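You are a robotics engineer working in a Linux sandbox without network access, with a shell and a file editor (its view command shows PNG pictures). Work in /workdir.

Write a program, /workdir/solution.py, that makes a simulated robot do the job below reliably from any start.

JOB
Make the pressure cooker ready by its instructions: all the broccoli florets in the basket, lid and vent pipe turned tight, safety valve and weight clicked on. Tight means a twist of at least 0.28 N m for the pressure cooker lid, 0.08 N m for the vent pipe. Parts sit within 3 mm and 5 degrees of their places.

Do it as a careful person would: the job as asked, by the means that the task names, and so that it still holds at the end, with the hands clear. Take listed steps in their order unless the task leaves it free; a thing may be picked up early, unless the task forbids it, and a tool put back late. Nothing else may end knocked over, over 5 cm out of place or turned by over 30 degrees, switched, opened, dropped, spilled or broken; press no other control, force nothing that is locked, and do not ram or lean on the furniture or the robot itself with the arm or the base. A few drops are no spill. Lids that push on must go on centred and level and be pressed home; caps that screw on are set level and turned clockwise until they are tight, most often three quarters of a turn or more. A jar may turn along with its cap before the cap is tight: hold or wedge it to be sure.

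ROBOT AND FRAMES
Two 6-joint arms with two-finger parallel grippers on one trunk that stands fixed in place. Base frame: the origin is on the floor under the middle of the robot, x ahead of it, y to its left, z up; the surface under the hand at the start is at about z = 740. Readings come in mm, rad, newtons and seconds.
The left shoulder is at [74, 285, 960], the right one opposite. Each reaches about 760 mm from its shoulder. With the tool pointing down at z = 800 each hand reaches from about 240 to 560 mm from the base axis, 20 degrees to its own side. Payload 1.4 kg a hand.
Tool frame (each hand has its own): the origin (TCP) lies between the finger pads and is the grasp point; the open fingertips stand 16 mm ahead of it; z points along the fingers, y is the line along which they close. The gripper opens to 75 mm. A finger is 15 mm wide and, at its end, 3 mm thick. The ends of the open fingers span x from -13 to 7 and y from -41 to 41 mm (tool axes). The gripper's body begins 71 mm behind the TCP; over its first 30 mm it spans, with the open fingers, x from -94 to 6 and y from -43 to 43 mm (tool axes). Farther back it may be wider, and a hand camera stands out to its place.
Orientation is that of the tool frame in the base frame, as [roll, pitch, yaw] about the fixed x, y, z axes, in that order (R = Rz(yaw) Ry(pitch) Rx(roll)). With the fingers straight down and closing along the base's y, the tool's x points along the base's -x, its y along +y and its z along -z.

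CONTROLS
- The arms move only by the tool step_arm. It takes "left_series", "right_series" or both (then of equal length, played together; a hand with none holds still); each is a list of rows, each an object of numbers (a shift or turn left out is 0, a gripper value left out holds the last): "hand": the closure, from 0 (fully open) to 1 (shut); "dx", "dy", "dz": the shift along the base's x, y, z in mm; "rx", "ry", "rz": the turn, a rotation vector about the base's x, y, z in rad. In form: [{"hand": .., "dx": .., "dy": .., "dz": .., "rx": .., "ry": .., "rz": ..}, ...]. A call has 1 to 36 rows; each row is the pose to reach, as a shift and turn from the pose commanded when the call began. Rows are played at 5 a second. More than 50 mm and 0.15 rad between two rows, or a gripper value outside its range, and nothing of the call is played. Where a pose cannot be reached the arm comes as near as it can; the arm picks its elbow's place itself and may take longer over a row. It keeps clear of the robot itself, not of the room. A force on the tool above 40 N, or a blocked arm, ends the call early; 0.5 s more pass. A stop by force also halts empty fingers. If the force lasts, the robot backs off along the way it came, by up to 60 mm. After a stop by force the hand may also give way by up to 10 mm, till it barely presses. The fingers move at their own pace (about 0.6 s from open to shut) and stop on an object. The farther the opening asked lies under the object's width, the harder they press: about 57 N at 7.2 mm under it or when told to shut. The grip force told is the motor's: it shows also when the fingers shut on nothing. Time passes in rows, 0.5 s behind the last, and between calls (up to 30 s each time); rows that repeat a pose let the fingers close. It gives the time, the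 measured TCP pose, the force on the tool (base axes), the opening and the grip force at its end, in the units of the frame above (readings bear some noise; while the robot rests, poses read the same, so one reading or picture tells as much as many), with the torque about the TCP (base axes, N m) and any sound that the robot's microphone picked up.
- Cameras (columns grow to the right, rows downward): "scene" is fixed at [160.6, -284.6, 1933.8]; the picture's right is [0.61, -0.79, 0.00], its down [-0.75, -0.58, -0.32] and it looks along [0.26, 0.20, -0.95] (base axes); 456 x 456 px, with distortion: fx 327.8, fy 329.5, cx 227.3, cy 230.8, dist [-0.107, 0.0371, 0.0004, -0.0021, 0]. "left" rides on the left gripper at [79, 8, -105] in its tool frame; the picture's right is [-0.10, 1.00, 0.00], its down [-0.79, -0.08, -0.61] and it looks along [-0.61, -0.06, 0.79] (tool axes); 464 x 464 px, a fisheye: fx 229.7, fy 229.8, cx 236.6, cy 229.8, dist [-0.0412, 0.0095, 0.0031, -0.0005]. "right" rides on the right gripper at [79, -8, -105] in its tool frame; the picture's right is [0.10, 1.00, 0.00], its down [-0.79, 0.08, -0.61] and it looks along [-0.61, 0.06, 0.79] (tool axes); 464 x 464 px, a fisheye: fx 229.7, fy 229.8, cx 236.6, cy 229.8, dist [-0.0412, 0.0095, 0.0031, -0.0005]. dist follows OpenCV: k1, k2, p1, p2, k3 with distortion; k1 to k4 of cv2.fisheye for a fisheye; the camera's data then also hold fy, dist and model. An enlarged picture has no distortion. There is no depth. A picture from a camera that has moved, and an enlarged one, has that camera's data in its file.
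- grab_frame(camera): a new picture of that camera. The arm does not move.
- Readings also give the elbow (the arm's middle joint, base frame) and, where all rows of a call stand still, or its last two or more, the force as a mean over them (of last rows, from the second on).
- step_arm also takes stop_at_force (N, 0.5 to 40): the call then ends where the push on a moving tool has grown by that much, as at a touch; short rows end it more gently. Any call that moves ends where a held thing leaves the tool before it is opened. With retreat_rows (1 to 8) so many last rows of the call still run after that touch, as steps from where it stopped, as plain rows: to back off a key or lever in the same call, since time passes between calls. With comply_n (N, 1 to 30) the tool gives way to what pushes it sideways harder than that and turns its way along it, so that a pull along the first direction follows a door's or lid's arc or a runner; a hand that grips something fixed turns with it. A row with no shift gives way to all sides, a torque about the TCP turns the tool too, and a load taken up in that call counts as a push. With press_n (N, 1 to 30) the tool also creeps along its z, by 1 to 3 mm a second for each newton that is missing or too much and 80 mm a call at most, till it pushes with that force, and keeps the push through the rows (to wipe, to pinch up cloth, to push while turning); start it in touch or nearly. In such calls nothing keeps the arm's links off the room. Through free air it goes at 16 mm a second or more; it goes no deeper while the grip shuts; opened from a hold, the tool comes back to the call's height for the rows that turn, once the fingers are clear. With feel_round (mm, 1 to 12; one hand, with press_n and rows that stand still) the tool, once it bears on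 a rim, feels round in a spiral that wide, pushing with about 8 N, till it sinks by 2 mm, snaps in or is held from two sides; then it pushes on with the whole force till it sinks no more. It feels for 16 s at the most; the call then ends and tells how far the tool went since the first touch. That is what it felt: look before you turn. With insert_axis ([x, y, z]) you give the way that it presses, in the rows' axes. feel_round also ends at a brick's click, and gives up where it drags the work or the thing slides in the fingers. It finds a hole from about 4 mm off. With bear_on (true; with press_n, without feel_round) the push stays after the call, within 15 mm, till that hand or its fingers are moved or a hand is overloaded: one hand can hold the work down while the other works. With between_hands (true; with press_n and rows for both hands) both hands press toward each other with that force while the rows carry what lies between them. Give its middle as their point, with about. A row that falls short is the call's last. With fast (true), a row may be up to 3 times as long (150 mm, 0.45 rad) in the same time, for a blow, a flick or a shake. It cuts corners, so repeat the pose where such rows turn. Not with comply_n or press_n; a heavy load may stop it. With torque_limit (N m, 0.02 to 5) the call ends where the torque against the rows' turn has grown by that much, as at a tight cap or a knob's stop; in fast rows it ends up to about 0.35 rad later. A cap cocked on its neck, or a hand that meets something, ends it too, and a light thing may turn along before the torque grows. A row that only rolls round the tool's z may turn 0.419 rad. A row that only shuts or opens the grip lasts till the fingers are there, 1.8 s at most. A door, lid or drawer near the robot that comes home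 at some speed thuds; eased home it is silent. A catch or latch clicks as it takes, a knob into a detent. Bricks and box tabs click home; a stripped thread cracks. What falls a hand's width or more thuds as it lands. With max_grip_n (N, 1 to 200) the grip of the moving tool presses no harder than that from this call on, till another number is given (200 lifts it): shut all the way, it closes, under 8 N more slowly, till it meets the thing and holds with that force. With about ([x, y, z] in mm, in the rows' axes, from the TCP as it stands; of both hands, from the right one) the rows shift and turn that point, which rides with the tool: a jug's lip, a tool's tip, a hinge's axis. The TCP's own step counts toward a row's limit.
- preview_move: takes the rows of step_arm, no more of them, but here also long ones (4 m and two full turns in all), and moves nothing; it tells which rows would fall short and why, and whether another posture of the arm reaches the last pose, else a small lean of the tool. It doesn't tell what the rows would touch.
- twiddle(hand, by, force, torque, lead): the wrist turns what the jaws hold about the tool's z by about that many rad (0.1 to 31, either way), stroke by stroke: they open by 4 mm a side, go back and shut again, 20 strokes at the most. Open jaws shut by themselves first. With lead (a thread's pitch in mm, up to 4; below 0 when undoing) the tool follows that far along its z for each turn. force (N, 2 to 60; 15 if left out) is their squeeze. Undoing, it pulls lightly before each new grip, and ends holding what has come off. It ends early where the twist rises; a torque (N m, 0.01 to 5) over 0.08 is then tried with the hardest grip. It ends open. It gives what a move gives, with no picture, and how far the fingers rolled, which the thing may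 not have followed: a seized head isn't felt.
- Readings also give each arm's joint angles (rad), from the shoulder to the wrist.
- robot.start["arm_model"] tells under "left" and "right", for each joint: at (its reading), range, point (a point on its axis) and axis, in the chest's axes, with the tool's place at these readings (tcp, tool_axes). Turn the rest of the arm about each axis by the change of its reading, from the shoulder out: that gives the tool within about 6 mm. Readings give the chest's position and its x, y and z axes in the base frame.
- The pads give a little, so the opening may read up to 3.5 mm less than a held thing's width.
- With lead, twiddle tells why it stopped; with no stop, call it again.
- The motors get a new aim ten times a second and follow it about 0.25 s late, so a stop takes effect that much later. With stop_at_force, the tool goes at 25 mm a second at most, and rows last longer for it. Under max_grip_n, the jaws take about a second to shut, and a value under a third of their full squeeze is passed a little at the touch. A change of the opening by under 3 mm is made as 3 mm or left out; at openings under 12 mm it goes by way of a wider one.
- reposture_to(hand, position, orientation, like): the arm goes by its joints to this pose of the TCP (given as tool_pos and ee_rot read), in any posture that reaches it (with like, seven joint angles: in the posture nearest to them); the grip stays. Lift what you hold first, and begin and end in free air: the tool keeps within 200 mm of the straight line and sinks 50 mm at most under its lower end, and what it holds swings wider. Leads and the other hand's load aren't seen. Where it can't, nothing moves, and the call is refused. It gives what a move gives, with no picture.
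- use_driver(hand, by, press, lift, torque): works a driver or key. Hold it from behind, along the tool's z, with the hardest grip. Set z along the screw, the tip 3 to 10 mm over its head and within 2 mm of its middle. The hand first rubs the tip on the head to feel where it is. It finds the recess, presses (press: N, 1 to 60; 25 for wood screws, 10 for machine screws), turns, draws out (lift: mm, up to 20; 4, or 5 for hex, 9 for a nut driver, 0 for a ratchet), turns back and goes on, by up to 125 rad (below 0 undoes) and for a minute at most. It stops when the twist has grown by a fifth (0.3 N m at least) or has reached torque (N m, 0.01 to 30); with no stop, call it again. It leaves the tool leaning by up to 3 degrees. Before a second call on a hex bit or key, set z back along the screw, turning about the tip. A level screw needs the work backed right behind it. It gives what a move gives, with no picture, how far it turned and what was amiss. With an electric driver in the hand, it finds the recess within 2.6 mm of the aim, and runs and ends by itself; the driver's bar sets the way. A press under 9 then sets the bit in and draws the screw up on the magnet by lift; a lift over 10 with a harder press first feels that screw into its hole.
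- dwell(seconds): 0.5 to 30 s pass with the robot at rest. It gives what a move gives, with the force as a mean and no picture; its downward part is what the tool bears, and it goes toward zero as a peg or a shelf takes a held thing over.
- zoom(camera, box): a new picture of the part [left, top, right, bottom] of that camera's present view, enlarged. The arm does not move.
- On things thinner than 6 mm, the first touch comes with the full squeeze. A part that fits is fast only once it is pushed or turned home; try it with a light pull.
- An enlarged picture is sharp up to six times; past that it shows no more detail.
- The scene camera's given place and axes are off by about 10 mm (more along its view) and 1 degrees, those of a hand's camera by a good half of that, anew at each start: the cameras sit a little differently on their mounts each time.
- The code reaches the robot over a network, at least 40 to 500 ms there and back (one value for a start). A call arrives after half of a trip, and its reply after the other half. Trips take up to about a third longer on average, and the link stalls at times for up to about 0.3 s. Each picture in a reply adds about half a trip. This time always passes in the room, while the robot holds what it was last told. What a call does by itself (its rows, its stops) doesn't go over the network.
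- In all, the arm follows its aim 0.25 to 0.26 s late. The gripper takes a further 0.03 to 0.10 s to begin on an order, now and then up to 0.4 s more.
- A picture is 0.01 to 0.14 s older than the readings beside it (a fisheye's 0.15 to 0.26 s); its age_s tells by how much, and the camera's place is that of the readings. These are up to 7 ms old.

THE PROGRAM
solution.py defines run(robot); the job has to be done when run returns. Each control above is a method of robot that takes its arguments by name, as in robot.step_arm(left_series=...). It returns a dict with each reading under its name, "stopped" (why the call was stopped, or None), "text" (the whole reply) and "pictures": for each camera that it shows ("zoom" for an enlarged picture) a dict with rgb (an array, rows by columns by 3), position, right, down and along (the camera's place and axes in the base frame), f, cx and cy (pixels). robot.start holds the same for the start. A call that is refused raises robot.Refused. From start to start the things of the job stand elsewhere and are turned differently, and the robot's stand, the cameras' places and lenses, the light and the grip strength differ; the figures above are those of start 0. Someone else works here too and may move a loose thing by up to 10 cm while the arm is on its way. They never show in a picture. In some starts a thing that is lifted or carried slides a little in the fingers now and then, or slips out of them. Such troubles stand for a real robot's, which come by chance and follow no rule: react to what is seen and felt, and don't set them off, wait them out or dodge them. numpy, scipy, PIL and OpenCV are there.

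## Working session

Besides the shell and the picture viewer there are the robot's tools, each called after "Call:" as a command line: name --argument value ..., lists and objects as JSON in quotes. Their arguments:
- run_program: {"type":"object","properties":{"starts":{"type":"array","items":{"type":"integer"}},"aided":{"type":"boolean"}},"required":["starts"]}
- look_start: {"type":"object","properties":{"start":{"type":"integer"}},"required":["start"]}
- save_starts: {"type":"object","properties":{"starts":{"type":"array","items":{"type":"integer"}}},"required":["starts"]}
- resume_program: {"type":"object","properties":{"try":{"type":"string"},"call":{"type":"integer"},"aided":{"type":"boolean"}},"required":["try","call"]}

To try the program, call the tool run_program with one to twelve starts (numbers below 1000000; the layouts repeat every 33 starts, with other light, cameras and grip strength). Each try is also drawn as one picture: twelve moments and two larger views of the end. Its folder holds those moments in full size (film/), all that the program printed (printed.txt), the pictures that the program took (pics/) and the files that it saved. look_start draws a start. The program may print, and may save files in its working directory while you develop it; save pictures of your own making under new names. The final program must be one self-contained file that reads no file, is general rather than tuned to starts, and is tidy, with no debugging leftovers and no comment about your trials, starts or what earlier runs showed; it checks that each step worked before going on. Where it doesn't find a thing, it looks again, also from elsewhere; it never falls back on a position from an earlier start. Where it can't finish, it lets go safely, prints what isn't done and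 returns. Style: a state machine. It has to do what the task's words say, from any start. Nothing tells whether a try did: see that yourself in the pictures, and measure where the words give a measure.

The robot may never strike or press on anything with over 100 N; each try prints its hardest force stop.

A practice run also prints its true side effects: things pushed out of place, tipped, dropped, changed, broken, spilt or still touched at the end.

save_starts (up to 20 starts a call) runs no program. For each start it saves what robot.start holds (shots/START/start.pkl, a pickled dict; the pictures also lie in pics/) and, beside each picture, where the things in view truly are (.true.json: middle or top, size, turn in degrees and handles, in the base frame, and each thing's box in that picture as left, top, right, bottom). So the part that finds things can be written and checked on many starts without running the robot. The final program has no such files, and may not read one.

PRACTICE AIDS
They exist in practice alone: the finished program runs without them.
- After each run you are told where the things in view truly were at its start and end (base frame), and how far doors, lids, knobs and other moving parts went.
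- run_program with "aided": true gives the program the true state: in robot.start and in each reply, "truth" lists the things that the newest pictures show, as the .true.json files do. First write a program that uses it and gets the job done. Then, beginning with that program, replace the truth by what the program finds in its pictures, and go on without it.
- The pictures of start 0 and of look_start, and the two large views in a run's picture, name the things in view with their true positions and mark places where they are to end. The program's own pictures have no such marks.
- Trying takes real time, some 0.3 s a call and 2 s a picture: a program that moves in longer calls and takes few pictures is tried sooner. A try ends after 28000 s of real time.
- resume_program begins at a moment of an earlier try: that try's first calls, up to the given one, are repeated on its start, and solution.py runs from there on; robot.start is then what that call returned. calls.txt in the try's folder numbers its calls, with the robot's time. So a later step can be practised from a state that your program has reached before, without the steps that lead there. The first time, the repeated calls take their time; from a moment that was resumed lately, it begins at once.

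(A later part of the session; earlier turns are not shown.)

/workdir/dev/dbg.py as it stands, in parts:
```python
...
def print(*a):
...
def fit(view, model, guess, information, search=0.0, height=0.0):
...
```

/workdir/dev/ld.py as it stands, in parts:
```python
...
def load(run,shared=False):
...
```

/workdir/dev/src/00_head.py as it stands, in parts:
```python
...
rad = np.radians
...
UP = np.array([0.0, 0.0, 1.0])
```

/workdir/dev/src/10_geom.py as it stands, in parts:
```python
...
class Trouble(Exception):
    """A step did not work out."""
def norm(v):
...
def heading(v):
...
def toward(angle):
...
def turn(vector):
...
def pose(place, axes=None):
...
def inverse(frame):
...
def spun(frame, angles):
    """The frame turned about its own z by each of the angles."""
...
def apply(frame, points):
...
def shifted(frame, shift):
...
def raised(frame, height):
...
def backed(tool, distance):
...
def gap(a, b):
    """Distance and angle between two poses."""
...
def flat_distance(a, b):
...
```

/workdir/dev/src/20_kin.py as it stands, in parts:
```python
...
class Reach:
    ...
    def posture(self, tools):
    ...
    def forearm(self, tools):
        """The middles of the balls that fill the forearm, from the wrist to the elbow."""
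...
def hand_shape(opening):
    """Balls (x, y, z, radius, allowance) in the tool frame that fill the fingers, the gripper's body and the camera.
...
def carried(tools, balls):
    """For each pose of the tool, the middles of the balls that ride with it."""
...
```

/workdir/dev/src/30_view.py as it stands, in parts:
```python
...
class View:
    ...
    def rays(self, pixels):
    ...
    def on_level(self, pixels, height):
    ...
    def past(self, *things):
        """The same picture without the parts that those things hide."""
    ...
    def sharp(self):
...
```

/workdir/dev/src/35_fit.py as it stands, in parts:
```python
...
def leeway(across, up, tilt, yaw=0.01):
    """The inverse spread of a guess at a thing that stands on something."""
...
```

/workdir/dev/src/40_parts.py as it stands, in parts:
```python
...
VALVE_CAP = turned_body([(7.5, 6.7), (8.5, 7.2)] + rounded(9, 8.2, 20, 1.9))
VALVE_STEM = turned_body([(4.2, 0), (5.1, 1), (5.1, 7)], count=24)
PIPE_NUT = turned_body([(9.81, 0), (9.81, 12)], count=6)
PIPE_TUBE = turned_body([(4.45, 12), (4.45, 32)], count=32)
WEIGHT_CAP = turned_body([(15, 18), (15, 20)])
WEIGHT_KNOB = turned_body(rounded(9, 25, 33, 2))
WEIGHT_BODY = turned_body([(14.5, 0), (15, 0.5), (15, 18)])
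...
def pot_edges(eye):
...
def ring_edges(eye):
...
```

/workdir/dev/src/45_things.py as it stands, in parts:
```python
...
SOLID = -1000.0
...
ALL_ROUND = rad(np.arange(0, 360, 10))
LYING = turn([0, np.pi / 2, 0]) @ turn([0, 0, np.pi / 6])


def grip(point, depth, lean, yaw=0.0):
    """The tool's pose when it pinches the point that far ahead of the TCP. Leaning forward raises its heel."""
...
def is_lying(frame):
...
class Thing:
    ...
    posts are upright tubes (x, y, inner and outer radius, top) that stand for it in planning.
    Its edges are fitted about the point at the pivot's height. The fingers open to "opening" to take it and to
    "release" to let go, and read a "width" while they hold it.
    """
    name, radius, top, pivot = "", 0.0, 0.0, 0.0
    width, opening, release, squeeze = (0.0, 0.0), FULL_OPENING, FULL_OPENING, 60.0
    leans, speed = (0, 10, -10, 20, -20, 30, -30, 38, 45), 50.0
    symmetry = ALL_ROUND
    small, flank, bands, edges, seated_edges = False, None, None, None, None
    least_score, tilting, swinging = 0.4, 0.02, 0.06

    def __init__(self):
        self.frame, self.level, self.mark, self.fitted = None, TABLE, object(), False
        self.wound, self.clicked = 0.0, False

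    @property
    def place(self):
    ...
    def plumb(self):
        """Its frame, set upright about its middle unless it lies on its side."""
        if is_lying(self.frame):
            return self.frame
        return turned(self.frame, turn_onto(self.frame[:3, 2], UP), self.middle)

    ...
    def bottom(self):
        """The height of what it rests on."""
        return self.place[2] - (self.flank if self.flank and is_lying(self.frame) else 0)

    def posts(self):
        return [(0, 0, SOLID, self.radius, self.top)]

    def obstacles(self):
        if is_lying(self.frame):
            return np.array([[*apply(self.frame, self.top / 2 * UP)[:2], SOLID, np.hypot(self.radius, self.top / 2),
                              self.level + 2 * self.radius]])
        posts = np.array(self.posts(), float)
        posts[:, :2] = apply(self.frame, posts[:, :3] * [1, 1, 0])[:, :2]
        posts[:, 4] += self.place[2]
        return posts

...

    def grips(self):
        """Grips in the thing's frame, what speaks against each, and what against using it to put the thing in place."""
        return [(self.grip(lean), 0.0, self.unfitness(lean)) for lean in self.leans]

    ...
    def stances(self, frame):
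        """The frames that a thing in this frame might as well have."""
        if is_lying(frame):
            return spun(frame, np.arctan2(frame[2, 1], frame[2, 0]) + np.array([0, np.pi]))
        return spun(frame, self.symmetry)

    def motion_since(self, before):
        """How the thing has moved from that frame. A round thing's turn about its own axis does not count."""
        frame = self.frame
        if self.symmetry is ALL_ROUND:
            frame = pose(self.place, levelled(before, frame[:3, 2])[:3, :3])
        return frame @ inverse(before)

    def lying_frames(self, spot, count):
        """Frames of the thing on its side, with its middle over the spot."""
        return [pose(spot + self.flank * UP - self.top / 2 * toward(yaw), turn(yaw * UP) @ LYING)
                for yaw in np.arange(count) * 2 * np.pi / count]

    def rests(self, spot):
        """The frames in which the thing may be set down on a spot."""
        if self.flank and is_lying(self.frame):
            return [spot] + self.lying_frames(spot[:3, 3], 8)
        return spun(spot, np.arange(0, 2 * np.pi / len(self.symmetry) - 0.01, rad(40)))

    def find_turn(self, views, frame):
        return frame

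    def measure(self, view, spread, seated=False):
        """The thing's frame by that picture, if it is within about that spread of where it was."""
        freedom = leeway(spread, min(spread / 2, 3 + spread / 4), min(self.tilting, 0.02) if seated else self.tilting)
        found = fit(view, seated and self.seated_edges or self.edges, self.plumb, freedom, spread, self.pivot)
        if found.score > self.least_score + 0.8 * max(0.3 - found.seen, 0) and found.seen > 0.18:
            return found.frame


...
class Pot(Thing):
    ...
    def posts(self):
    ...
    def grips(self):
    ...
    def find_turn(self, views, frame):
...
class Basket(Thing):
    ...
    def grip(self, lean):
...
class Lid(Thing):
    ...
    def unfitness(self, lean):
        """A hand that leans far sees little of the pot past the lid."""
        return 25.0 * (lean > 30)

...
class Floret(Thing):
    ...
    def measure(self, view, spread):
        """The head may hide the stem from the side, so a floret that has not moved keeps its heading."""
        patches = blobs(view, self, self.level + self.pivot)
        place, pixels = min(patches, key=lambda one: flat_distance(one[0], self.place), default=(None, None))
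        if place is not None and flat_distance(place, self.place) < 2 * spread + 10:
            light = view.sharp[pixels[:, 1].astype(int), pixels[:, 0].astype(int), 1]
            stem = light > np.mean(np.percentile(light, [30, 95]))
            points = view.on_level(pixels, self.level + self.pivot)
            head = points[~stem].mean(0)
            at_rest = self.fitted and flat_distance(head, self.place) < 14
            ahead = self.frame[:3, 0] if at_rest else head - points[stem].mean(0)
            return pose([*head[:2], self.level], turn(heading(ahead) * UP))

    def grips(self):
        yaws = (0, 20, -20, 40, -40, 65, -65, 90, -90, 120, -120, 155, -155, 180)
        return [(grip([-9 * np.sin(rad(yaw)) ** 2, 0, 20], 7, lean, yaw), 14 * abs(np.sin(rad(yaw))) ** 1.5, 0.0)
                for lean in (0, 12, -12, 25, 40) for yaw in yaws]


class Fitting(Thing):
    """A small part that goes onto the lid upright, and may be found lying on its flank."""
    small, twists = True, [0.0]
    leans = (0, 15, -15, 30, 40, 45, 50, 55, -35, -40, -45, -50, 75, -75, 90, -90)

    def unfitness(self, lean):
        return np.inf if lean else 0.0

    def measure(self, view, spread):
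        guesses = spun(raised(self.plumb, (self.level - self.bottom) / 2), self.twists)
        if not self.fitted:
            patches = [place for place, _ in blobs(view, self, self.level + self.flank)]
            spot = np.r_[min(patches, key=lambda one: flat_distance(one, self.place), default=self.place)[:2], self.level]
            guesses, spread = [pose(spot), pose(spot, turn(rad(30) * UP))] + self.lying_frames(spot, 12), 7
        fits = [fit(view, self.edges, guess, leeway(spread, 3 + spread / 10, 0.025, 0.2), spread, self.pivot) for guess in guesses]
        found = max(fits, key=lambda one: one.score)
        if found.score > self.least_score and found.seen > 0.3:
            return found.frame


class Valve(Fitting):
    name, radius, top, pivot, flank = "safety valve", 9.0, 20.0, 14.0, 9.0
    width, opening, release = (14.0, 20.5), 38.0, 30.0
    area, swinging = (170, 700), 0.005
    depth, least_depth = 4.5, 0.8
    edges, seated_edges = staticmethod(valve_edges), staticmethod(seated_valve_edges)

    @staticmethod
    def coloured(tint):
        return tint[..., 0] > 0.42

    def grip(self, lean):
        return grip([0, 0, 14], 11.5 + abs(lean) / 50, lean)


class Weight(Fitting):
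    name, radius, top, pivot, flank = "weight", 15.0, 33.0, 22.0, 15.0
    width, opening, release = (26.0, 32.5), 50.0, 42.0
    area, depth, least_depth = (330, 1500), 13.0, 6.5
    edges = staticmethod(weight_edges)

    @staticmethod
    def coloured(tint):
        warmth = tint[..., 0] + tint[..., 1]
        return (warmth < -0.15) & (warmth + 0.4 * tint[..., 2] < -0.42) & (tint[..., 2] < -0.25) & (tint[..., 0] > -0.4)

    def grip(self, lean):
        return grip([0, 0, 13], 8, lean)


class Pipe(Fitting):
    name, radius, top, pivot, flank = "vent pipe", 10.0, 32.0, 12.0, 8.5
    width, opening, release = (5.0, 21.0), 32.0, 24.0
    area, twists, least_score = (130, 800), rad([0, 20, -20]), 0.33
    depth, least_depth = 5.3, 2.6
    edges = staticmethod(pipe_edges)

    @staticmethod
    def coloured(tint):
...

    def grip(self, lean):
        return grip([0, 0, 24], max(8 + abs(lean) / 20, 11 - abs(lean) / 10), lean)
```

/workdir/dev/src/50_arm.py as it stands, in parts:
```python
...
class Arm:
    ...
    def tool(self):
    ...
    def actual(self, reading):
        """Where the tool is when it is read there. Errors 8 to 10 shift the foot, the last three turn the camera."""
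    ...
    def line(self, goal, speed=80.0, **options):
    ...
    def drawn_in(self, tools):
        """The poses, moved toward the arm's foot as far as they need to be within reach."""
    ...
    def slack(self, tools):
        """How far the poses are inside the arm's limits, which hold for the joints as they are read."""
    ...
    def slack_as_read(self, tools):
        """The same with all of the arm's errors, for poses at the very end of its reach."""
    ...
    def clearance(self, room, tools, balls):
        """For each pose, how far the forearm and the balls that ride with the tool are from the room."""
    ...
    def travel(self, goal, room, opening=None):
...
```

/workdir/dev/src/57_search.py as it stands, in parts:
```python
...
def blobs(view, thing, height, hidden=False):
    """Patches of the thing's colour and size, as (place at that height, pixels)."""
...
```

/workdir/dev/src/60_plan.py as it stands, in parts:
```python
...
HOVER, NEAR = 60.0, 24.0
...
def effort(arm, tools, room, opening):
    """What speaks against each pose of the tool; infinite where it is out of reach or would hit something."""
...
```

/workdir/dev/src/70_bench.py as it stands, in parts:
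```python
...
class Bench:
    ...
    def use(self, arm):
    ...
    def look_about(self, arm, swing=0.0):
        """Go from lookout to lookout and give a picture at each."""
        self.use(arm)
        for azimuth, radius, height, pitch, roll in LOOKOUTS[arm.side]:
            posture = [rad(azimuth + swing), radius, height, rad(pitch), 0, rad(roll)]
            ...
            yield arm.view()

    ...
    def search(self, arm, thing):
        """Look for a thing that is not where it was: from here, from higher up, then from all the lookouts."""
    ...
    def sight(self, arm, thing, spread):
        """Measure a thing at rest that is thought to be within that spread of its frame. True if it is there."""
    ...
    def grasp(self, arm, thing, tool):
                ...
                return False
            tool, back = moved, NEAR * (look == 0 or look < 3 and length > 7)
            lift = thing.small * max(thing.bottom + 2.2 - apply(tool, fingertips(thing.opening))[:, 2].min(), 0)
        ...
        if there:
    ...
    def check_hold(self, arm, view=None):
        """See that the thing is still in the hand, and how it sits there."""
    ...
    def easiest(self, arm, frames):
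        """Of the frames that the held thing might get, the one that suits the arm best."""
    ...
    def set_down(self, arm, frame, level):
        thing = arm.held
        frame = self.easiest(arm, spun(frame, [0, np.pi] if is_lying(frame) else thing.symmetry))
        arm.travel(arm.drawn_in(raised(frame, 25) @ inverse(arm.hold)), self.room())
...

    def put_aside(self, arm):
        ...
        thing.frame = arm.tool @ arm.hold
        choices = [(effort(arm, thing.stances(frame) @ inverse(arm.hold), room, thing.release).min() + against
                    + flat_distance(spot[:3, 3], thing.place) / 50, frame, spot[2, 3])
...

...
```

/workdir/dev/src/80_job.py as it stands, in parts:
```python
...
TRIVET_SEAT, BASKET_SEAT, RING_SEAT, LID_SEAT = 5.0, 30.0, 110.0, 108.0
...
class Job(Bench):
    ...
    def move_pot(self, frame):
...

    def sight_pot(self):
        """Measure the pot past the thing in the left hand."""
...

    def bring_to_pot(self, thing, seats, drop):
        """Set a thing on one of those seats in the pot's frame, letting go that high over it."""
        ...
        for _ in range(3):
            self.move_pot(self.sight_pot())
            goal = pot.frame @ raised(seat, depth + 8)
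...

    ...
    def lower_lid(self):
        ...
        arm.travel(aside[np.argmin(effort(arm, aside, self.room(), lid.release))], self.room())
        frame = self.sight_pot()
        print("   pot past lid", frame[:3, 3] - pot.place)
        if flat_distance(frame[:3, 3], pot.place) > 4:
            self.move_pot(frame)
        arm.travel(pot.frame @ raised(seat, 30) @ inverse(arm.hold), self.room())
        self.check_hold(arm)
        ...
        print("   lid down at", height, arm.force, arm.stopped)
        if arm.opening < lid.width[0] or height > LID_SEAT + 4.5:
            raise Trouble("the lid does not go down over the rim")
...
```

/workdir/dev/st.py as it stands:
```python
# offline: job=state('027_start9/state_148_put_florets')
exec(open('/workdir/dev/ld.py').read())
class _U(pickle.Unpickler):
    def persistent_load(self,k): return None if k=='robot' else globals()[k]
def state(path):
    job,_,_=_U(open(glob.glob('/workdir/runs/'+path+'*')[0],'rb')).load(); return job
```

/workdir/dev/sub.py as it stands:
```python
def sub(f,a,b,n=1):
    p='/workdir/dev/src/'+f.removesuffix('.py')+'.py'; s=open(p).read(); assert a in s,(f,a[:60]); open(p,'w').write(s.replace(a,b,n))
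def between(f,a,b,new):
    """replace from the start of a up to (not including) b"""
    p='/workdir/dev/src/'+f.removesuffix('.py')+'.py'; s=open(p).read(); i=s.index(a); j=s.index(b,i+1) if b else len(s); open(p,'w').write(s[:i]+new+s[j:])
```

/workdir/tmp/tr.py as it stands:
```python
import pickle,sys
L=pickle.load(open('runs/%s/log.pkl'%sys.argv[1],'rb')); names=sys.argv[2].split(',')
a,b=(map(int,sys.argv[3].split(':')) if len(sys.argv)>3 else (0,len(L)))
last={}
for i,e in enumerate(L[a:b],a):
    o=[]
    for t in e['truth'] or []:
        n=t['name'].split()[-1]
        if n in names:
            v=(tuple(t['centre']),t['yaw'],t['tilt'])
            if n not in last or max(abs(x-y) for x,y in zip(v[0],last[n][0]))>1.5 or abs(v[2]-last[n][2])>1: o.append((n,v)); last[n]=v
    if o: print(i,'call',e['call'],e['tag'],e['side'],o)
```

```bash
cd /workdir && python3 - <<'E'
import pickle
for s,i in ((13,82),(13,75),(13,88),(14,30),(14,82),(16,38)):
    e=pickle.load(open('runs/038_start%d/log.pkl'%s,'rb'))[i]
    print(s,i,[(f['name'],round(f['score'],2),f['frame'][:3,3].round(1),f['guess'][:3,3].round(1)) for f in e['fits'] if f['name']=='pot'],[(t['centre'],t['tilt']) for t in e['truth'] if t['name'].endswith('pot')])
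E
python3 tmp/tr.py 038_start13 pot,ring,lid 68:100 | cut -c1-200; grep -v 'head pan' runs/038_start13/debug.txt | grep -E "seated ring|lid down|   lid \[|plan lid"|cut -c1-120; python3 dev/see.py 038_start13 75 76 82; cp tmp/a.png tmp/b.png; python3 dev/see.py 038_start14 30 82; cp tmp/a.png tmp/c.png;python3 dev/see.py 038_start16 38; python3 -c "
import cv2,numpy as np
a=[cv2.imread('/workdir/tmp/%s.png'%n) for n in 'bca']; print([x.shape for x in a])
cv2.imwrite('/workdir/tmp/a.png',np.vstack([a[0][:464,:1392],np.hstack([a[1][:464,:928],a[2][:464,:464]])]))"
```

```text
13 82 [('pot', np.float64(0.36), array([417.4, 196.8, 740.2]), array([416. , 194.1, 738.8]))] [([427.0, 192.0, 797.0], 0)]
13 75 [('pot', np.float64(0.44), array([416. , 195.8, 741.2]), array([413.7, 194.5, 739.2]))] [([427.0, 192.0, 797.0], 0)]
13 88 [('pot', np.float64(0.43), array([417.2, 196.7, 740.5]), array([416.5, 194.5, 738.7]))] [([427.0, 192.0, 797.0], 0)]
14 30 [('pot', np.float64(0.13), array([419.9, 228.9, 740.6]), array([420.6, 231.9, 740.8]))] [([346.0, 253.0, 797.0], 0)]
14 82 [('pot', np.float64(0.34), array([376.4, 246.7, 738.8]), array([377.8, 248.8, 737.7]))] [([371.0, 252.0, 797.0], 0)]
16 38 [('pot', np.float64(0.71), array([416.3, 356.5, 741.2]), array([415.4, 357.6, 740.8]))] [([408.0, 363.0, 797.0], 0)]
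68 call 268 put_ring left [('pot', ((427.0, 192.0, 797.0), -14.0, 0)), ('ring', ((442.0, -27.0, 781.0), -84.0, 0)), ('lid', ((669.0, 307.0, 769.0), -92.0, 0))]
69 call 270 put_ring left [('ring', ((427.0, 192.0, 879.0), -45.0, 1))]
70 call 274 put_ring left [('ring', ((426.0, 191.0, 873.0), -45.0, 0))]
71 call 280 put_ring left [('ring', ((428.0, 192.0, 854.0), -45.0, 0))]
74 call 291 put_lid left [('lid', ((654.0, 305.0, 788.0), -92.0, 2))]
75 call 294 put_lid left [('lid', ((378.0, 85.0, 906.0), -109.0, 1))]
76 call 296 put_lid left [('lid', ((420.0, 190.0, 899.0), -109.0, 0))]
77 call 304 recover left [('lid', ((626.0, 300.0, 791.0), -89.0, 2))]
78 call 312 recover left [('lid', ((631.0, 304.0, 769.0), -89.0, 0))]
81 call 322 put_lid left [('lid', ((622.0, 302.0, 787.0), -89.0, 2))]
82 call 324 put_lid left [('lid', ((379.0, 87.0, 907.0), -109.0, 1))]
83 call 329 recover left [('lid', ((629.0, 302.0, 791.0), -89.0, 0))]
84 call 335 recover left [('lid', ((629.0, 304.0, 769.0), -89.0, 0))]
87 call 347 put_lid left [('lid', ((621.0, 303.0, 791.0), -89.0, 2))]
88 call 350 put_lid left [('lid', ((380.0, 86.0, 907.0), -110.0, 1))]
89 call 352 put_lid left [('lid', ((421.0, 192.0, 898.0), -109.0, 1))]
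90 call 360 recover left [('pot', ((420.0, 195.0, 797.0), -14.0, 0)), ('ring', ((418.0, 194.0, 854.0), -45.0, 0)), ('lid', ((627.0, 302.0, 792.0), -89.0, 0))]
91 call 366 recover left [('lid', ((630.0, 302.0, 769.0), -89.0, 0))]
94 call 379 put_lid left [('lid', ((622.0, 300.0, 788.0), -89.0, 2))]
95 call 382 put_lid left [('lid', ((373.0, 89.0, 907.0), -110.0, 1))]
96 call 384 put_lid left [('lid', ((418.0, 193.0, 903.0), -110.0, 0))]
97 call 392 put_lid left [('ring', ((418.0, 196.0, 854.0), -45.0, 0)), ('lid', ((420.0, 195.0, 877.0), -110.0, 0))]
   seated ring [ -0.3   0.6 111. ] 0.25383380192810956
   plan lid: left cost 7.2 lean 30 roll -3 spot None
   lid down at 113.77828016399394 [ 0.4 -0.3 -4. ] stopped in row 8 (left hand): the force on the tool changed by as muc
   plan lid: left cost 4.2 lean 30 roll -1 spot None
   plan lid: left cost 4.2 lean 30 roll -1 spot None
   lid down at 114.15989390148502 [-1.9  0.5  1.7] stopped in row 10 (left hand): the force on the tool changed by as mu
   plan lid: left cost 4.3 lean 30 roll -1 spot None
   lid down at 110.11975952194518 [-0.9  0.8  1.4] stopped in row 10 (left hand): the force on the tool changed by as mu
   lid [  0.    0.  106.3] 1.3771606644221313 -108.23757383911976
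   lid [  0.    0.  103.6] 0.5085844388433347 151.95492206657275
   lid [  0.    0.  103.2] 0.7695579483901726 151.33905208575717
[(464, 1392, 3), (464, 928, 3), (464, 464, 3)]
```

View /workdir/tmp/a.png

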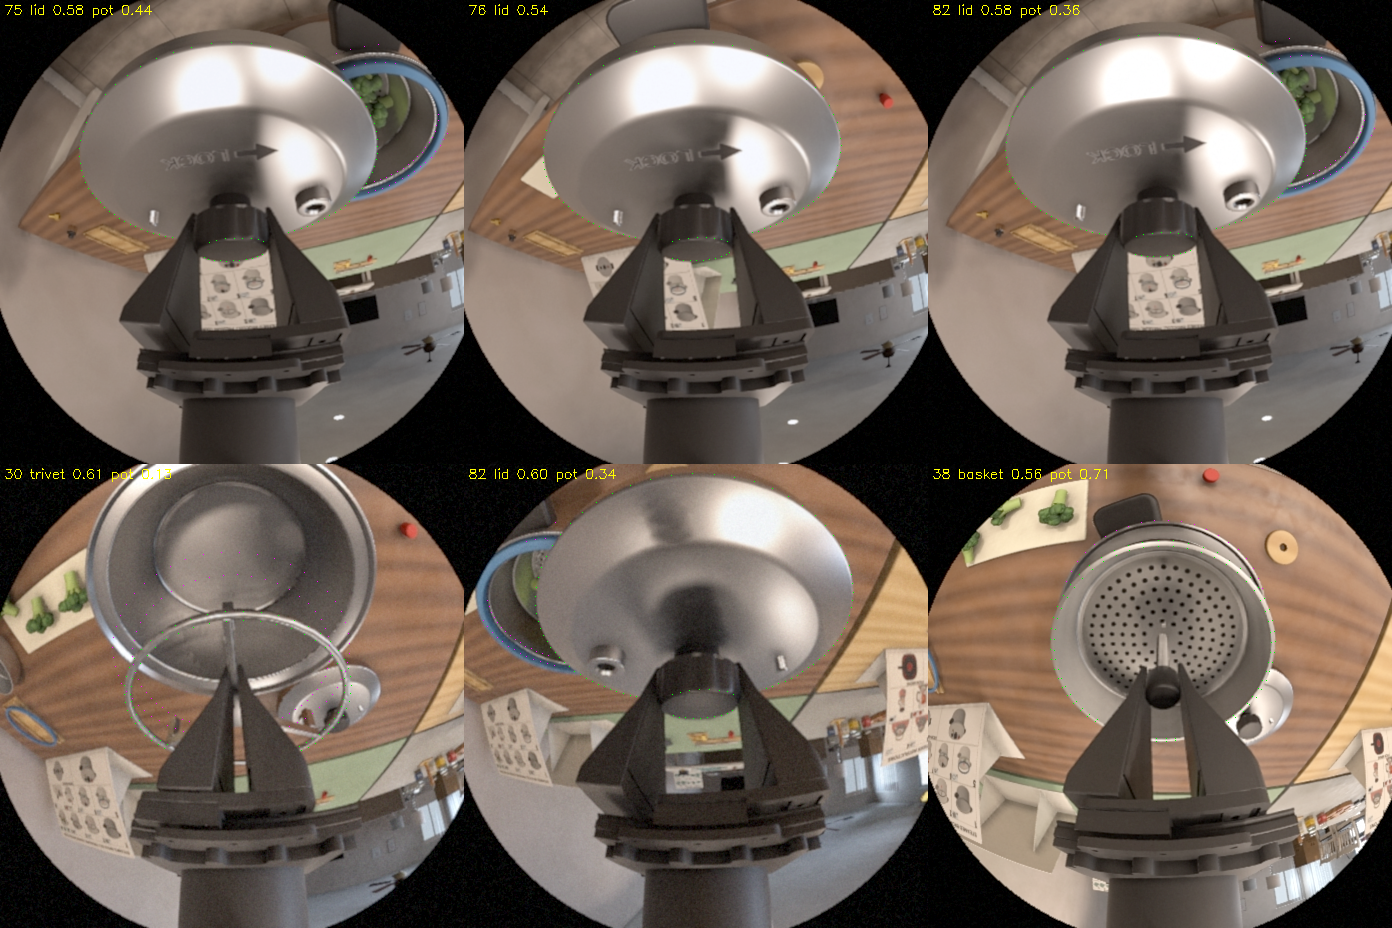

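```bash
cd /workdir && cat > tmp/r1.py <<'E'
import sys; sys.path.insert(0,'/workdir/dev')
from refit import *
import glob
runs=[os.path.basename(d) for d in sorted(glob.glob('/workdir/runs/0[23]*_start*')) if int(os.path.basename(d)[:3])>=29 and os.path.exists(d+'/log.pkl')]
for r in runs:
    L=load(r)
    for i,e in enumerate(L):
        if e['tag']!='put_lid': continue
        fp=[f for f in e['fits'] if f['name']=='pot']; fl=[f for f in e['fits'] if f['name']=='lid']
        if not fp or not fl or e['opening']>50: continue
        T={t['name'].split()[-1]:np.array(t['centre']) for t in e['truth'] or []}
        if not all(k in T for k in('pot','lid','ring')): continue
        lid=Lid(); lid.frame=max(fl,key=lambda f:f['score'])['frame']; v=e['v'].past(lid)
        le=apply(lid.frame,[0,0,29])-T['lid']; g=fp[0]['guess']
        rg=shifted(raised(g,110.5),(T['ring']-T['pot'])*[1,1,0])
        f=fit(v,ring_edges,rg,leeway(5,2,.01),4,4.5)
        both=fit(v,lambda eye:np.vstack([pot_edges(eye),(lambda R:R+np.r_[(inverse(g)@rg)[:3,3],np.zeros(10)])(ring_edges(eye-[0,0,110.5]))]),g,leeway(5,2,.01),4,112)
        print(r,i,'lean %2.0f'%np.degrees(np.arccos(-v.tool[2,2])),'prior',(g[:3,3]+[0,0,57]-T['pot']-le).round(0),'pot %.2f'%fp[0]['score'],(fp[0]['frame'][:3,3]+[0,0,57]-T['pot']-le).round(0),'ring %.2f'%f.score,(f.place+[0,0,3.5]-T['ring']-le).round(0),'both %.2f'%both.score,(both.place+[0,0,57]-T['pot']-le).round(0))
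E
python3 tmp/r1.py
```

```text
029_start40 77 lean 29 prior [-5. -3. -4.] pot 0.69 [-2.  1. -1.] ring 0.77 [ 0.  2. -3.] both 0.66 [ 1.  2. -2.]
029_start9 84 lean  1 prior [2. 2. 2.] pot 0.61 [ 2. -1.  2.] ring 0.72 [1. 2. 1.] both 0.60 [1. 2. 1.]
030_start4 77 lean  0 prior [-2.  1. -1.] pot 0.68 [-2. -0. -1.] ring 0.79 [-1.  1. -2.] both 0.71 [-2.  1. -2.]
030_start41 75 lean 29 prior [-6. -0. -3.] pot 0.67 [-1. -2. -1.] ring 0.76 [-0.  1. -2.] both 0.61 [ 0.  0. -2.]
030_start6 86 lean  0 prior [-0.  1. -1.] pot 0.70 [-2. -0. -2.] ring 0.79 [-1.  1. -1.] both 0.68 [-1.  0. -1.]
033_start36 75 lean  1 prior [-2.  0. -2.] pot 0.66 [-3.  0. -2.] ring 0.78 [-1.  1. -1.] both 0.66 [-1.  1. -1.]
033_start4 77 lean  1 prior [-3.  1. -1.] pot 0.71 [-2. -1. -2.] ring 0.78 [-1.  2. -3.] both 0.69 [-3. -0. -2.]
033_start67 79 lean 30 prior [-8.  1. -3.] pot 0.66 [-3. -2. -0.] ring 0.80 [-2. -1. -2.] both 0.58 [-2. -1. -2.]
037_start38 74 lean  0 prior [-2.  1. -4.] pot 0.64 [-2.  0. -3.] ring 0.76 [-1.  1. -3.] both 0.66 [-1.  2. -3.]
037_start4 79 lean  1 prior [-3. -1. -1.] pot 0.67 [-2. -3.  0.] ring 0.70 [-2. -1. -1.] both 0.61 [-2. -0. -0.]
037_start44 83 lean 30 prior [ 11. -39.  -8.] pot 0.15 [ 10. -37.  -9.] ring 0.04 [ 11. -40.  -8.] both 0.10 [ 11. -34.  -9.]
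037_start44 91 lean  1 prior [-3. -2. -1.] pot 0.65 [-1. -1. -1.] ring 0.70 [-2.  2.  1.] both 0.65 [-2.  2.  1.]
037_start44 108 lean 28 prior [-2.  0. -1.] pot 0.74 [ 0. -1. -1.] ring 0.79 [ 0. -0. -3.] both 0.65 [ 0. -2. -1.]
037_start76 85 lean  0 prior [ 2. -0. -1.] pot 0.73 [ 3. -2. -1.] ring 0.74 [ 1. -0. -1.] both 0.67 [ 1. -0. -1.]
038_start12 77 lean 29 prior [-6.  0. -2.] pot 0.67 [-3. -1. -1.] ring 0.70 [-2.  1. -2.] both 0.56 [-3.  1. -2.]
038_start13 75 lean 29 prior [-8.  5. -7.] pot 0.44 [-5.  7. -5.] ring 0.72 [ 0.  3. -5.] both 0.55 [-0.  2. -4.]
038_start13 82 lean 29 prior [-7.  5. -7.] pot 0.36 [-6.  8. -6.] ring 0.72 [ 1.  4. -5.] both 0.55 [ 2.  3. -5.]
038_start13 88 lean 29 prior [-6.  6. -8.] pot 0.43 [-5.  8. -6.] ring 0.70 [ 2.  4. -5.] both 0.50 [ 2.  4. -5.]
038_start13 95 lean 29 prior [-5.  6. -7.] pot 0.60 [ 1.  6. -4.] ring 0.78 [ 0.  3. -5.] both 0.64 [ 2.  3. -5.]
038_start14 82 lean 29 prior [-7. -1. -6.] pot 0.34 [-8. -3. -5.] ring 0.76 [-1. -3. -3.] both 0.55 [-0. -3. -3.]
038_start14 88 lean  0 prior [-3. -2. -2.] pot 0.66 [-1. -5. -2.] ring 0.72 [-2. -2. -1.] both 0.62 [-2. -3. -1.]
038_start15 82 lean 29 prior [-6. -3. -3.] pot 0.65 [-2. -2. -1.] ring 0.81 [-1. -1. -3.] both 0.58 [-1. -2. -3.]
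038_start16 80 lean 29 prior [-6.  1. -2.] pot 0.81 [-2.  3.  0.] ring 0.77 [-2.  2. -1.] both 0.54 [-0.  3. -2.]
```

```bash
cd /workdir && python3 tmp/tr.py 038_start14 pot,lid,pipe 130:175 | cut -c1-160; grep -v 'head pan' runs/038_start14/debug.txt | sed -n '/== put_pipe call 488/,$p' | grep -v '^   #' | cut -c1-200 | tail -22; cat > tmp/q.py <<'E'
exec(open('dev/st.py').read())
job=state('038_start14/state_483_recover'); arm=job.right
L=pickle.load(open('runs/038_start14/log.pkl','rb'))
room=job.room(job.pipe)
for tool in (arm.actual(L[146]['tool']),arm.tool):
    b=hand_shape(32); c=carried(tool[None],b)[0]; cs=np.array([room.clearance(c[None,k:k+1],b[k:k+1,3:])[0] for k in range(len(b))])
    print(tool[:3,3],np.degrees(arm.reach.posture(tool))[[0,3,4,5]],arm.slack(tool)); 
    for k in np.argsort(cs)[:3]: print('  ',b[k,:4],c[k],cs[k])
    print('  back',c[-7],c[-8],c[-9]); print('  forearm',arm.reach.forearm(tool[None])[0][[0,2,5]])
print(job.pot.place,job.pot.obstacles(),job.left.tool[:3,3],arm.readings['right_joint angles'],arm.force)
E
python3 tmp/q.py
```

```text
130 call 444 put_pipe left [('pot', ((371.0, 251.0, 797.0), -5.0, 0)), ('lid', ((371.0, 251.0, 874.0), 26.0, 0)), ('pipe', ((304.0, -57.0, 755.0), 91.0, 102))]
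147 call 488 recover left [('pot', ((382.0, 266.0, 797.0), -4.0, 0)), ('lid', ((382.0, 266.0, 874.0), 33.0, 0))]
161 call 529 put_pipe right [('pipe', ((300.0, -70.0, 774.0), 90.0, 105))]
== put_pipe call 488 cpu 168
   plan vent pipe: right cost 51.1 lean 0 roll 42 spot (array([ 253.7, -176.3,  748.5]), 'lying')
   plan vent pipe: left cost 57.2 lean 45 roll -32 spot (array([310., -57., 748.]), '')
   plan vent pipe: left cost 59.7 lean 1 roll -30 spot (array([375.3, 611.3, 748.5]), 'lying')
   plan vent pipe: right cost 23.2 lean 35 roll 30 spot (array([319.,  69., 748.]), '')
   shut 7.4 force 51.0 moved [-0.  -0.2  0.3] F [-3.3 -3.1  8.3]
Trouble: the right arm was stopped: it fell short by 27 mm.
== recover call 530 cpu 200
   shut 7.4 force 50.5 moved [-0.  -0.   0.1] F [ 0.7  0.2 -0.9]
Trouble: there is nowhere to set the vent pipe down.
== finish call 532 cpu 201
   shut 7.4 force 51.3 moved [-0.   0.1  0.1] F [ 0.8 -1.1  0.7]
Not done: vent pipe turned tight, safety valve clicked on, weight clicked on
[288.61 -33.21 815.12] [ 60.74 -30.16 -17.32  26.93] -0.7190319402512246
   [ -90.    0. -180.   40.] [281.03 142.53 912.88] 29.846968288153462
   [-2.  17.5 13.   3. ] [271.38 -39.63 803.22] 58.22409971861532
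   [ -2.  -17.5  13.    3. ] [306.35 -38.16 803.29] 58.294494565919194
  back [281.3  132.8  980.11] [281.03 142.53 912.88] [282.92  96.7  927.29]
  forearm [[ 301.03  130.14  990.95]
 [ 254.75   47.55 1025.78]
 [ 185.34  -76.35 1078.03]]
[310.82 -31.32 787.58] [ 58.29 -30.08 -18.21  28.1 ] -2.064411973099478
   [ -90.    0. -180.   40.] [306.35 145.11 884.28] -2.9518099774332
   [-2.  17.5 13.   3. ] [293.49 -37.49 775.71] 30.707646754838038
   [ -2.  -17.5  13.    3. ] [328.48 -36.66 775.79] 30.79370652590194
  back [306.41 135.78 951.58] [306.35 145.11 884.28] [307.41  99.34 898.97]
  forearm [[ 326.86  131.9   962.68]
 [ 276.83   50.92  996.09]
 [ 201.79  -70.54 1046.22]]
[379.78 248.75 740.4 ] [[  379.78   248.75    77.      92.     854.4 ]
 [  272.22   248.06 -1000.      16.     827.4 ]
 [  274.33   269.96 -1000.      16.     827.4 ]
 [  485.24   227.53 -1000.      16.     827.4 ]
 [  487.35   249.43 -1000.      16.     827.4 ]] [ 217.17  457.86 1010.82] [1.028, 1.232, 0.0, 0.925, 1.518, 1.876, -0.532] [-1.7 -1.6  0.7]
```

```bash
cd /workdir && cat > tmp/ed.py <<'E'
import sys; sys.path.insert(0,'/workdir/dev')
from sub import *
# ---- things
sub('45_things','''LYING = turn([0, np.pi / 2, 0]) @ turn([0, 0, np.pi / 6])
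''','')
sub('45_things','''    small, flank, bands, edges, seated_edges = False, None, None, None, None''','''    small, bands, edges, seated_edges = False, None, None, None''')
between('45_things','''        """The height of what it rests on."""''','''    def posts(self):''','''        """The height of what it rests on."""
        return self.place[2]

''')
between('45_things','''        """The frames that a thing in this frame might as well have."""''','''    def motion_since''','''        """The frames that a thing in this frame might as well have."""
        return spun(frame, self.symmetry)

''')
between('45_things','''    def lying_frames(self, spot, count):''','''    def find_turn(self, views, frame):
        return frame''','''    def rests(self, spot):
        """The frames in which the thing may be set down on a spot."""
        return spun(spot, np.arange(0, 2 * np.pi / len(self.symmetry) - 0.01, rad(40)))

''')
sub('45_things','found.seen > 0.18:','found.seen > 0.12:')
sub('45_things','''        """A hand that leans far sees little of the pot past the lid."""
        return 25.0 * (lean > 30)''','''        """A hand that leans sees little of the pot past the lid, and sags the more."""
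        return 0.6 * max(lean - 10, 0) + 15.0 * (lean > 30)''')
between('45_things','''        """The head may hide the stem from the side''','''    def grips(self):
        yaws''','''        """A view from the side tells little about the floret's distance and heading: if it has not moved, it keeps them."""
        trust, frames = np.array([1, 1, 4 if self.fitted else 100]), []
        middle = np.r_[self.place[:2], self.level + self.pivot]
        for _, pixels in blobs(view, self, middle[2]):
            light = view.sharp[pixels[:, 1].astype(int), pixels[:, 0].astype(int), 1]
            stem = light > np.mean(np.percentile(light, [30, 95]))
            ray = view.rays(pixels[~stem].mean(0))
            head = view.eye + ray * (trust * ray @ (middle - view.eye)) / (trust * ray @ ray)
            at_rest = self.fitted and flat_distance(head, middle) < 14
            ahead = self.frame[:3, 0] if at_rest else head - view.on_level(pixels[stem].mean(0), head[2])
            if norm(head - middle) < 2 * spread + 10:
                frames.append(pose([*head[:2], self.level], turn(heading(ahead) * UP)))
        return min(frames, key=lambda frame: flat_distance(frame[:3, 3], middle), default=None)

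''')
sub('45_things','''14 * abs(np.sin(rad(yaw))) ** 1.5, 0.0)
                for lean in (0, 12, -12, 25, 40) for yaw in yaws]''','''14 * abs(np.sin(rad(yaw))) ** 1.5 + 4 * (lean > 30), 0.0)
                for lean in (0, 12, -12, 25, -25, 40) for yaw in yaws]''')
between('45_things','''class Fitting(Thing):''','''class Valve(Fitting):''','''class Fitting(Thing):
    """A small part that goes onto the lid upright. It may be found lying, at one of a few tilts, the steadiest last."""
    small, twists, tilts = True, [0.0], [np.pi / 2]
    leans = (0, 15, -15, 30, 40, 45, 50, 55, -35, -40, -45, -50, 75, -75, 90, -90, 105, -105, 120, -120)

    @property
    def bottom(self):
        return apply(self.frame, self.body)[:, 2].min()

    def obstacles(self):
        if not is_lying(self.frame):
            return super().obstacles()
        middle = apply(self.frame, self.top / 2 * UP)
        return np.array([[*middle[:2], SOLID, np.hypot(self.radius, self.top / 2), self.level + 2 * self.radius]])

    def unfitness(self, lean):
        return np.inf if lean else 0.0

    def stances(self, frame):
        if not is_lying(frame):
            return super().stances(frame)
        return spun(frame, np.arctan2(frame[2, 1], frame[2, 0]) + rad([0, 15, -15, 180, 165, 195]))

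    def lying(self, spot, yaw, tilt):
        """Its frame when it lies with its middle over the spot."""
        axes = turn(yaw * UP) @ turn([0, tilt, 0]) @ turn(rad(30) * UP)
        return pose(spot - self.top / 2 * toward(yaw) - (self.body @ axes[2]).min() * UP, axes)

    def rests(self, spot):
        yaws = rad(np.arange(0, 360, 45)) if is_lying(self.frame) else []
        return [spot] + [self.lying(spot[:3, 3], yaw, self.tilts[-1]) for yaw in yaws]

    def measure(self, view, spread):
        """Tried in each way that it may rest on a level surface, and then as if it leant on something."""
        spot = np.r_[apply(self.frame, self.top / 2 * UP)[:2], (self.level + self.bottom) / 2]
        guesses = list(spun(raised(self.plumb, spot[2] - self.bottom), self.twists))
        yaws = [heading(self.frame[:, 2])] if is_lying(self.frame) else []
        if not self.fitted:
            patches = [place for place, _ in blobs(view, self, self.level + self.radius)]
            spot = np.r_[min(patches, key=lambda one: flat_distance(one, spot), default=spot)[:2], self.level]
            guesses, yaws, spread = list(spun(pose(spot), self.twists)), rad(np.arange(0, 360, 30)), 7
        guesses += [self.lying(spot, yaw, tilt) for yaw in yaws for tilt in self.tilts]
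        found = max((fit(view, self.edges, guess, leeway(spread, 3 + spread / 10, 0.025, 0.2), spread, self.pivot)
                     for guess in guesses), key=lambda one: one.score)
        leaning = fit(view, self.edges, found.frame, leeway(3, 3, 0.2, 0.2), 3, self.pivot)
        found = leaning if leaning.score > found.score + 0.08 else found
        if found.score > self.least_score and found.seen > 0.3:
            return found.frame


''')
sub('45_things','''    name, radius, top, pivot, flank = "safety valve", 9.0, 20.0, 14.0, 9.0
''','''    name, radius, top, pivot = "safety valve", 9.0, 20.0, 14.0
    body = np.vstack([VALVE_STEM, VALVE_CAP])
''')
sub('45_things','''    name, radius, top, pivot, flank = "weight", 15.0, 33.0, 22.0, 15.0
''','''    name, radius, top, pivot = "weight", 15.0, 33.0, 22.0
    body = np.vstack([WEIGHT_BODY, WEIGHT_CAP, WEIGHT_KNOB])
''')
sub('45_things','''    name, radius, top, pivot, flank = "vent pipe", 10.0, 32.0, 12.0, 8.5
''','''    name, radius, top, pivot = "vent pipe", 10.0, 32.0, 12.0
    body, tilts = np.vstack([PIPE_NUT, PIPE_TUBE]), rad([90, 101.5])
''')
sub('45_things','''        return grip([0, 0, 24], max(8 + abs(lean) / 20, 11 - abs(lean) / 10), lean)''','''        """By the tube from its end, and by the nut from the side."""
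        if abs(lean) > 60:
            return grip([0, 0, 6], 11.5, lean)
        return grip([0, 0, 24], max(8 + abs(lean) / 20, 11 - abs(lean) / 10), lean)''')
between('45_things','''        if is_lying(self.frame):
            return np.array([[*apply(self.frame, self.top / 2''','''        posts = np.array(self.posts(), float)''','')
sub('45_things','''    width, opening, release = (5.0, 21.0), 32.0, 24.0''','''    width, opening, release = (5.0, 21.5), 32.0, 26.0''')
# ---- bench
sub('70_bench','''        frame = self.easiest(arm, spun(frame, [0, np.pi] if is_lying(frame) else thing.symmetry))''','''        frame = self.easiest(arm, spun(frame, thing.symmetry))''')
sub('70_bench','''effort(arm, thing.stances(frame) @ inverse(arm.hold), room''','''effort(arm, spun(frame, thing.symmetry) @ inverse(arm.hold), room''')
between('70_bench','''        self.use(arm)
        arm.travel(arm.drawn_in(backed(tool, HOVER))''','''            tool, back = moved''','''        def leeways(tool):
            clearance = arm.clearance(self.room(thing), tool[None], hand_shape(thing.opening))
            return np.minimum([arm.slack_as_read([tool])[0], clearance[0]], 3)

        self.use(arm)
        planned = leeways(tool)
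        arm.travel(arm.drawn_in(backed(tool, HOVER)), self.room(), thing.opening)
        for look, spread in enumerate((15, 6, 6, 6)):
            before = thing.frame
            if not self.sight(arm, thing, spread):
                arm.failures.append(tool)
                arm.line(arm.drawn_in(raised(arm.tool, 50)))
                self.search(arm, thing)
                return False
            moved = thing.motion_since(before) @ tool
            length, angle = gap(moved, tool)
            if length > 18 or angle > rad(15) or np.any(leeways(moved) < planned - 5):
                arm.failures += [tool] * int(length < 5)
                arm.line(arm.drawn_in(raised(arm.tool, NEAR)))
                return False
''')
# ---- job
between('80_job','''    def sight_pot(self):''','''    def bring_to_pot''','''    def sight_pot(self, mark):
        """Measure the pot past the thing in the left hand, by its own rim or by a thing that lies on it."""
        view = self.left.view()
        self.check_hold(self.left, view)
        frame = mark.measure(view.past(self.left.held), 5, seated=True)
        if frame is None:
            raise Trouble("the pot is not where it was")
        self.move_pot(frame if mark is self.pot else shifted(self.pot.frame, (frame[:3, 3] - mark.place) * [1, 1, 0]))

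''')
sub('80_job','''            self.move_pot(self.sight_pot())''','''            self.sight_pot(pot)''')
between('80_job','''        frame = self.sight_pot()
''','''        arm.travel(pot.frame @ raised(seat, 30)''','''        self.sight_pot(self.ring)
''')
sub('80_job','height > LID_SEAT + 4.5:','height > LID_SEAT + 14:')
E
python3 tmp/ed.py; grep -n "flank\|LYING\|lying_frames" dev/src/*.py; grep -n "def motion_since" -A7 dev/src/45_things.py; grep -n "def levelled" -A8 dev/src/10_geom.py; grep -n "def spun" -A5 dev/src/10_geom.py
```

```text
dev/src/35_fit.py:28:    """Both flanks of a round wire, as seen from the eye."""
92:    def motion_since(self, before):
93-        """How the thing has moved from that frame. A round thing's turn about its own axis does not count."""
94-        frame = self.frame
95-        if self.symmetry is ALL_ROUND:
96-            frame = pose(self.place, levelled(before, frame[:3, 2])[:3, :3])
97-        return frame @ inverse(before)
98-
99-    def rests(self, spot):
93:def levelled(frame, axis=UP):
94-    """The frame with its z turned onto the axis."""
95-    return turned(frame, turn_onto(frame[:3, 2], axis))
96-
97-
98-def tilt_of(frame):
99-    return float(np.arccos(np.clip(frame[2, 2], -1, 1)))
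100-
101-
56:def spun(frame, angles):
57-    """The frame turned about its own z by each of the angles."""
58-    return frame @ np.array([pose(np.zeros(3), turn(angle * UP)) for angle in angles])
59-
60-
61-def apply(frame, points):
```

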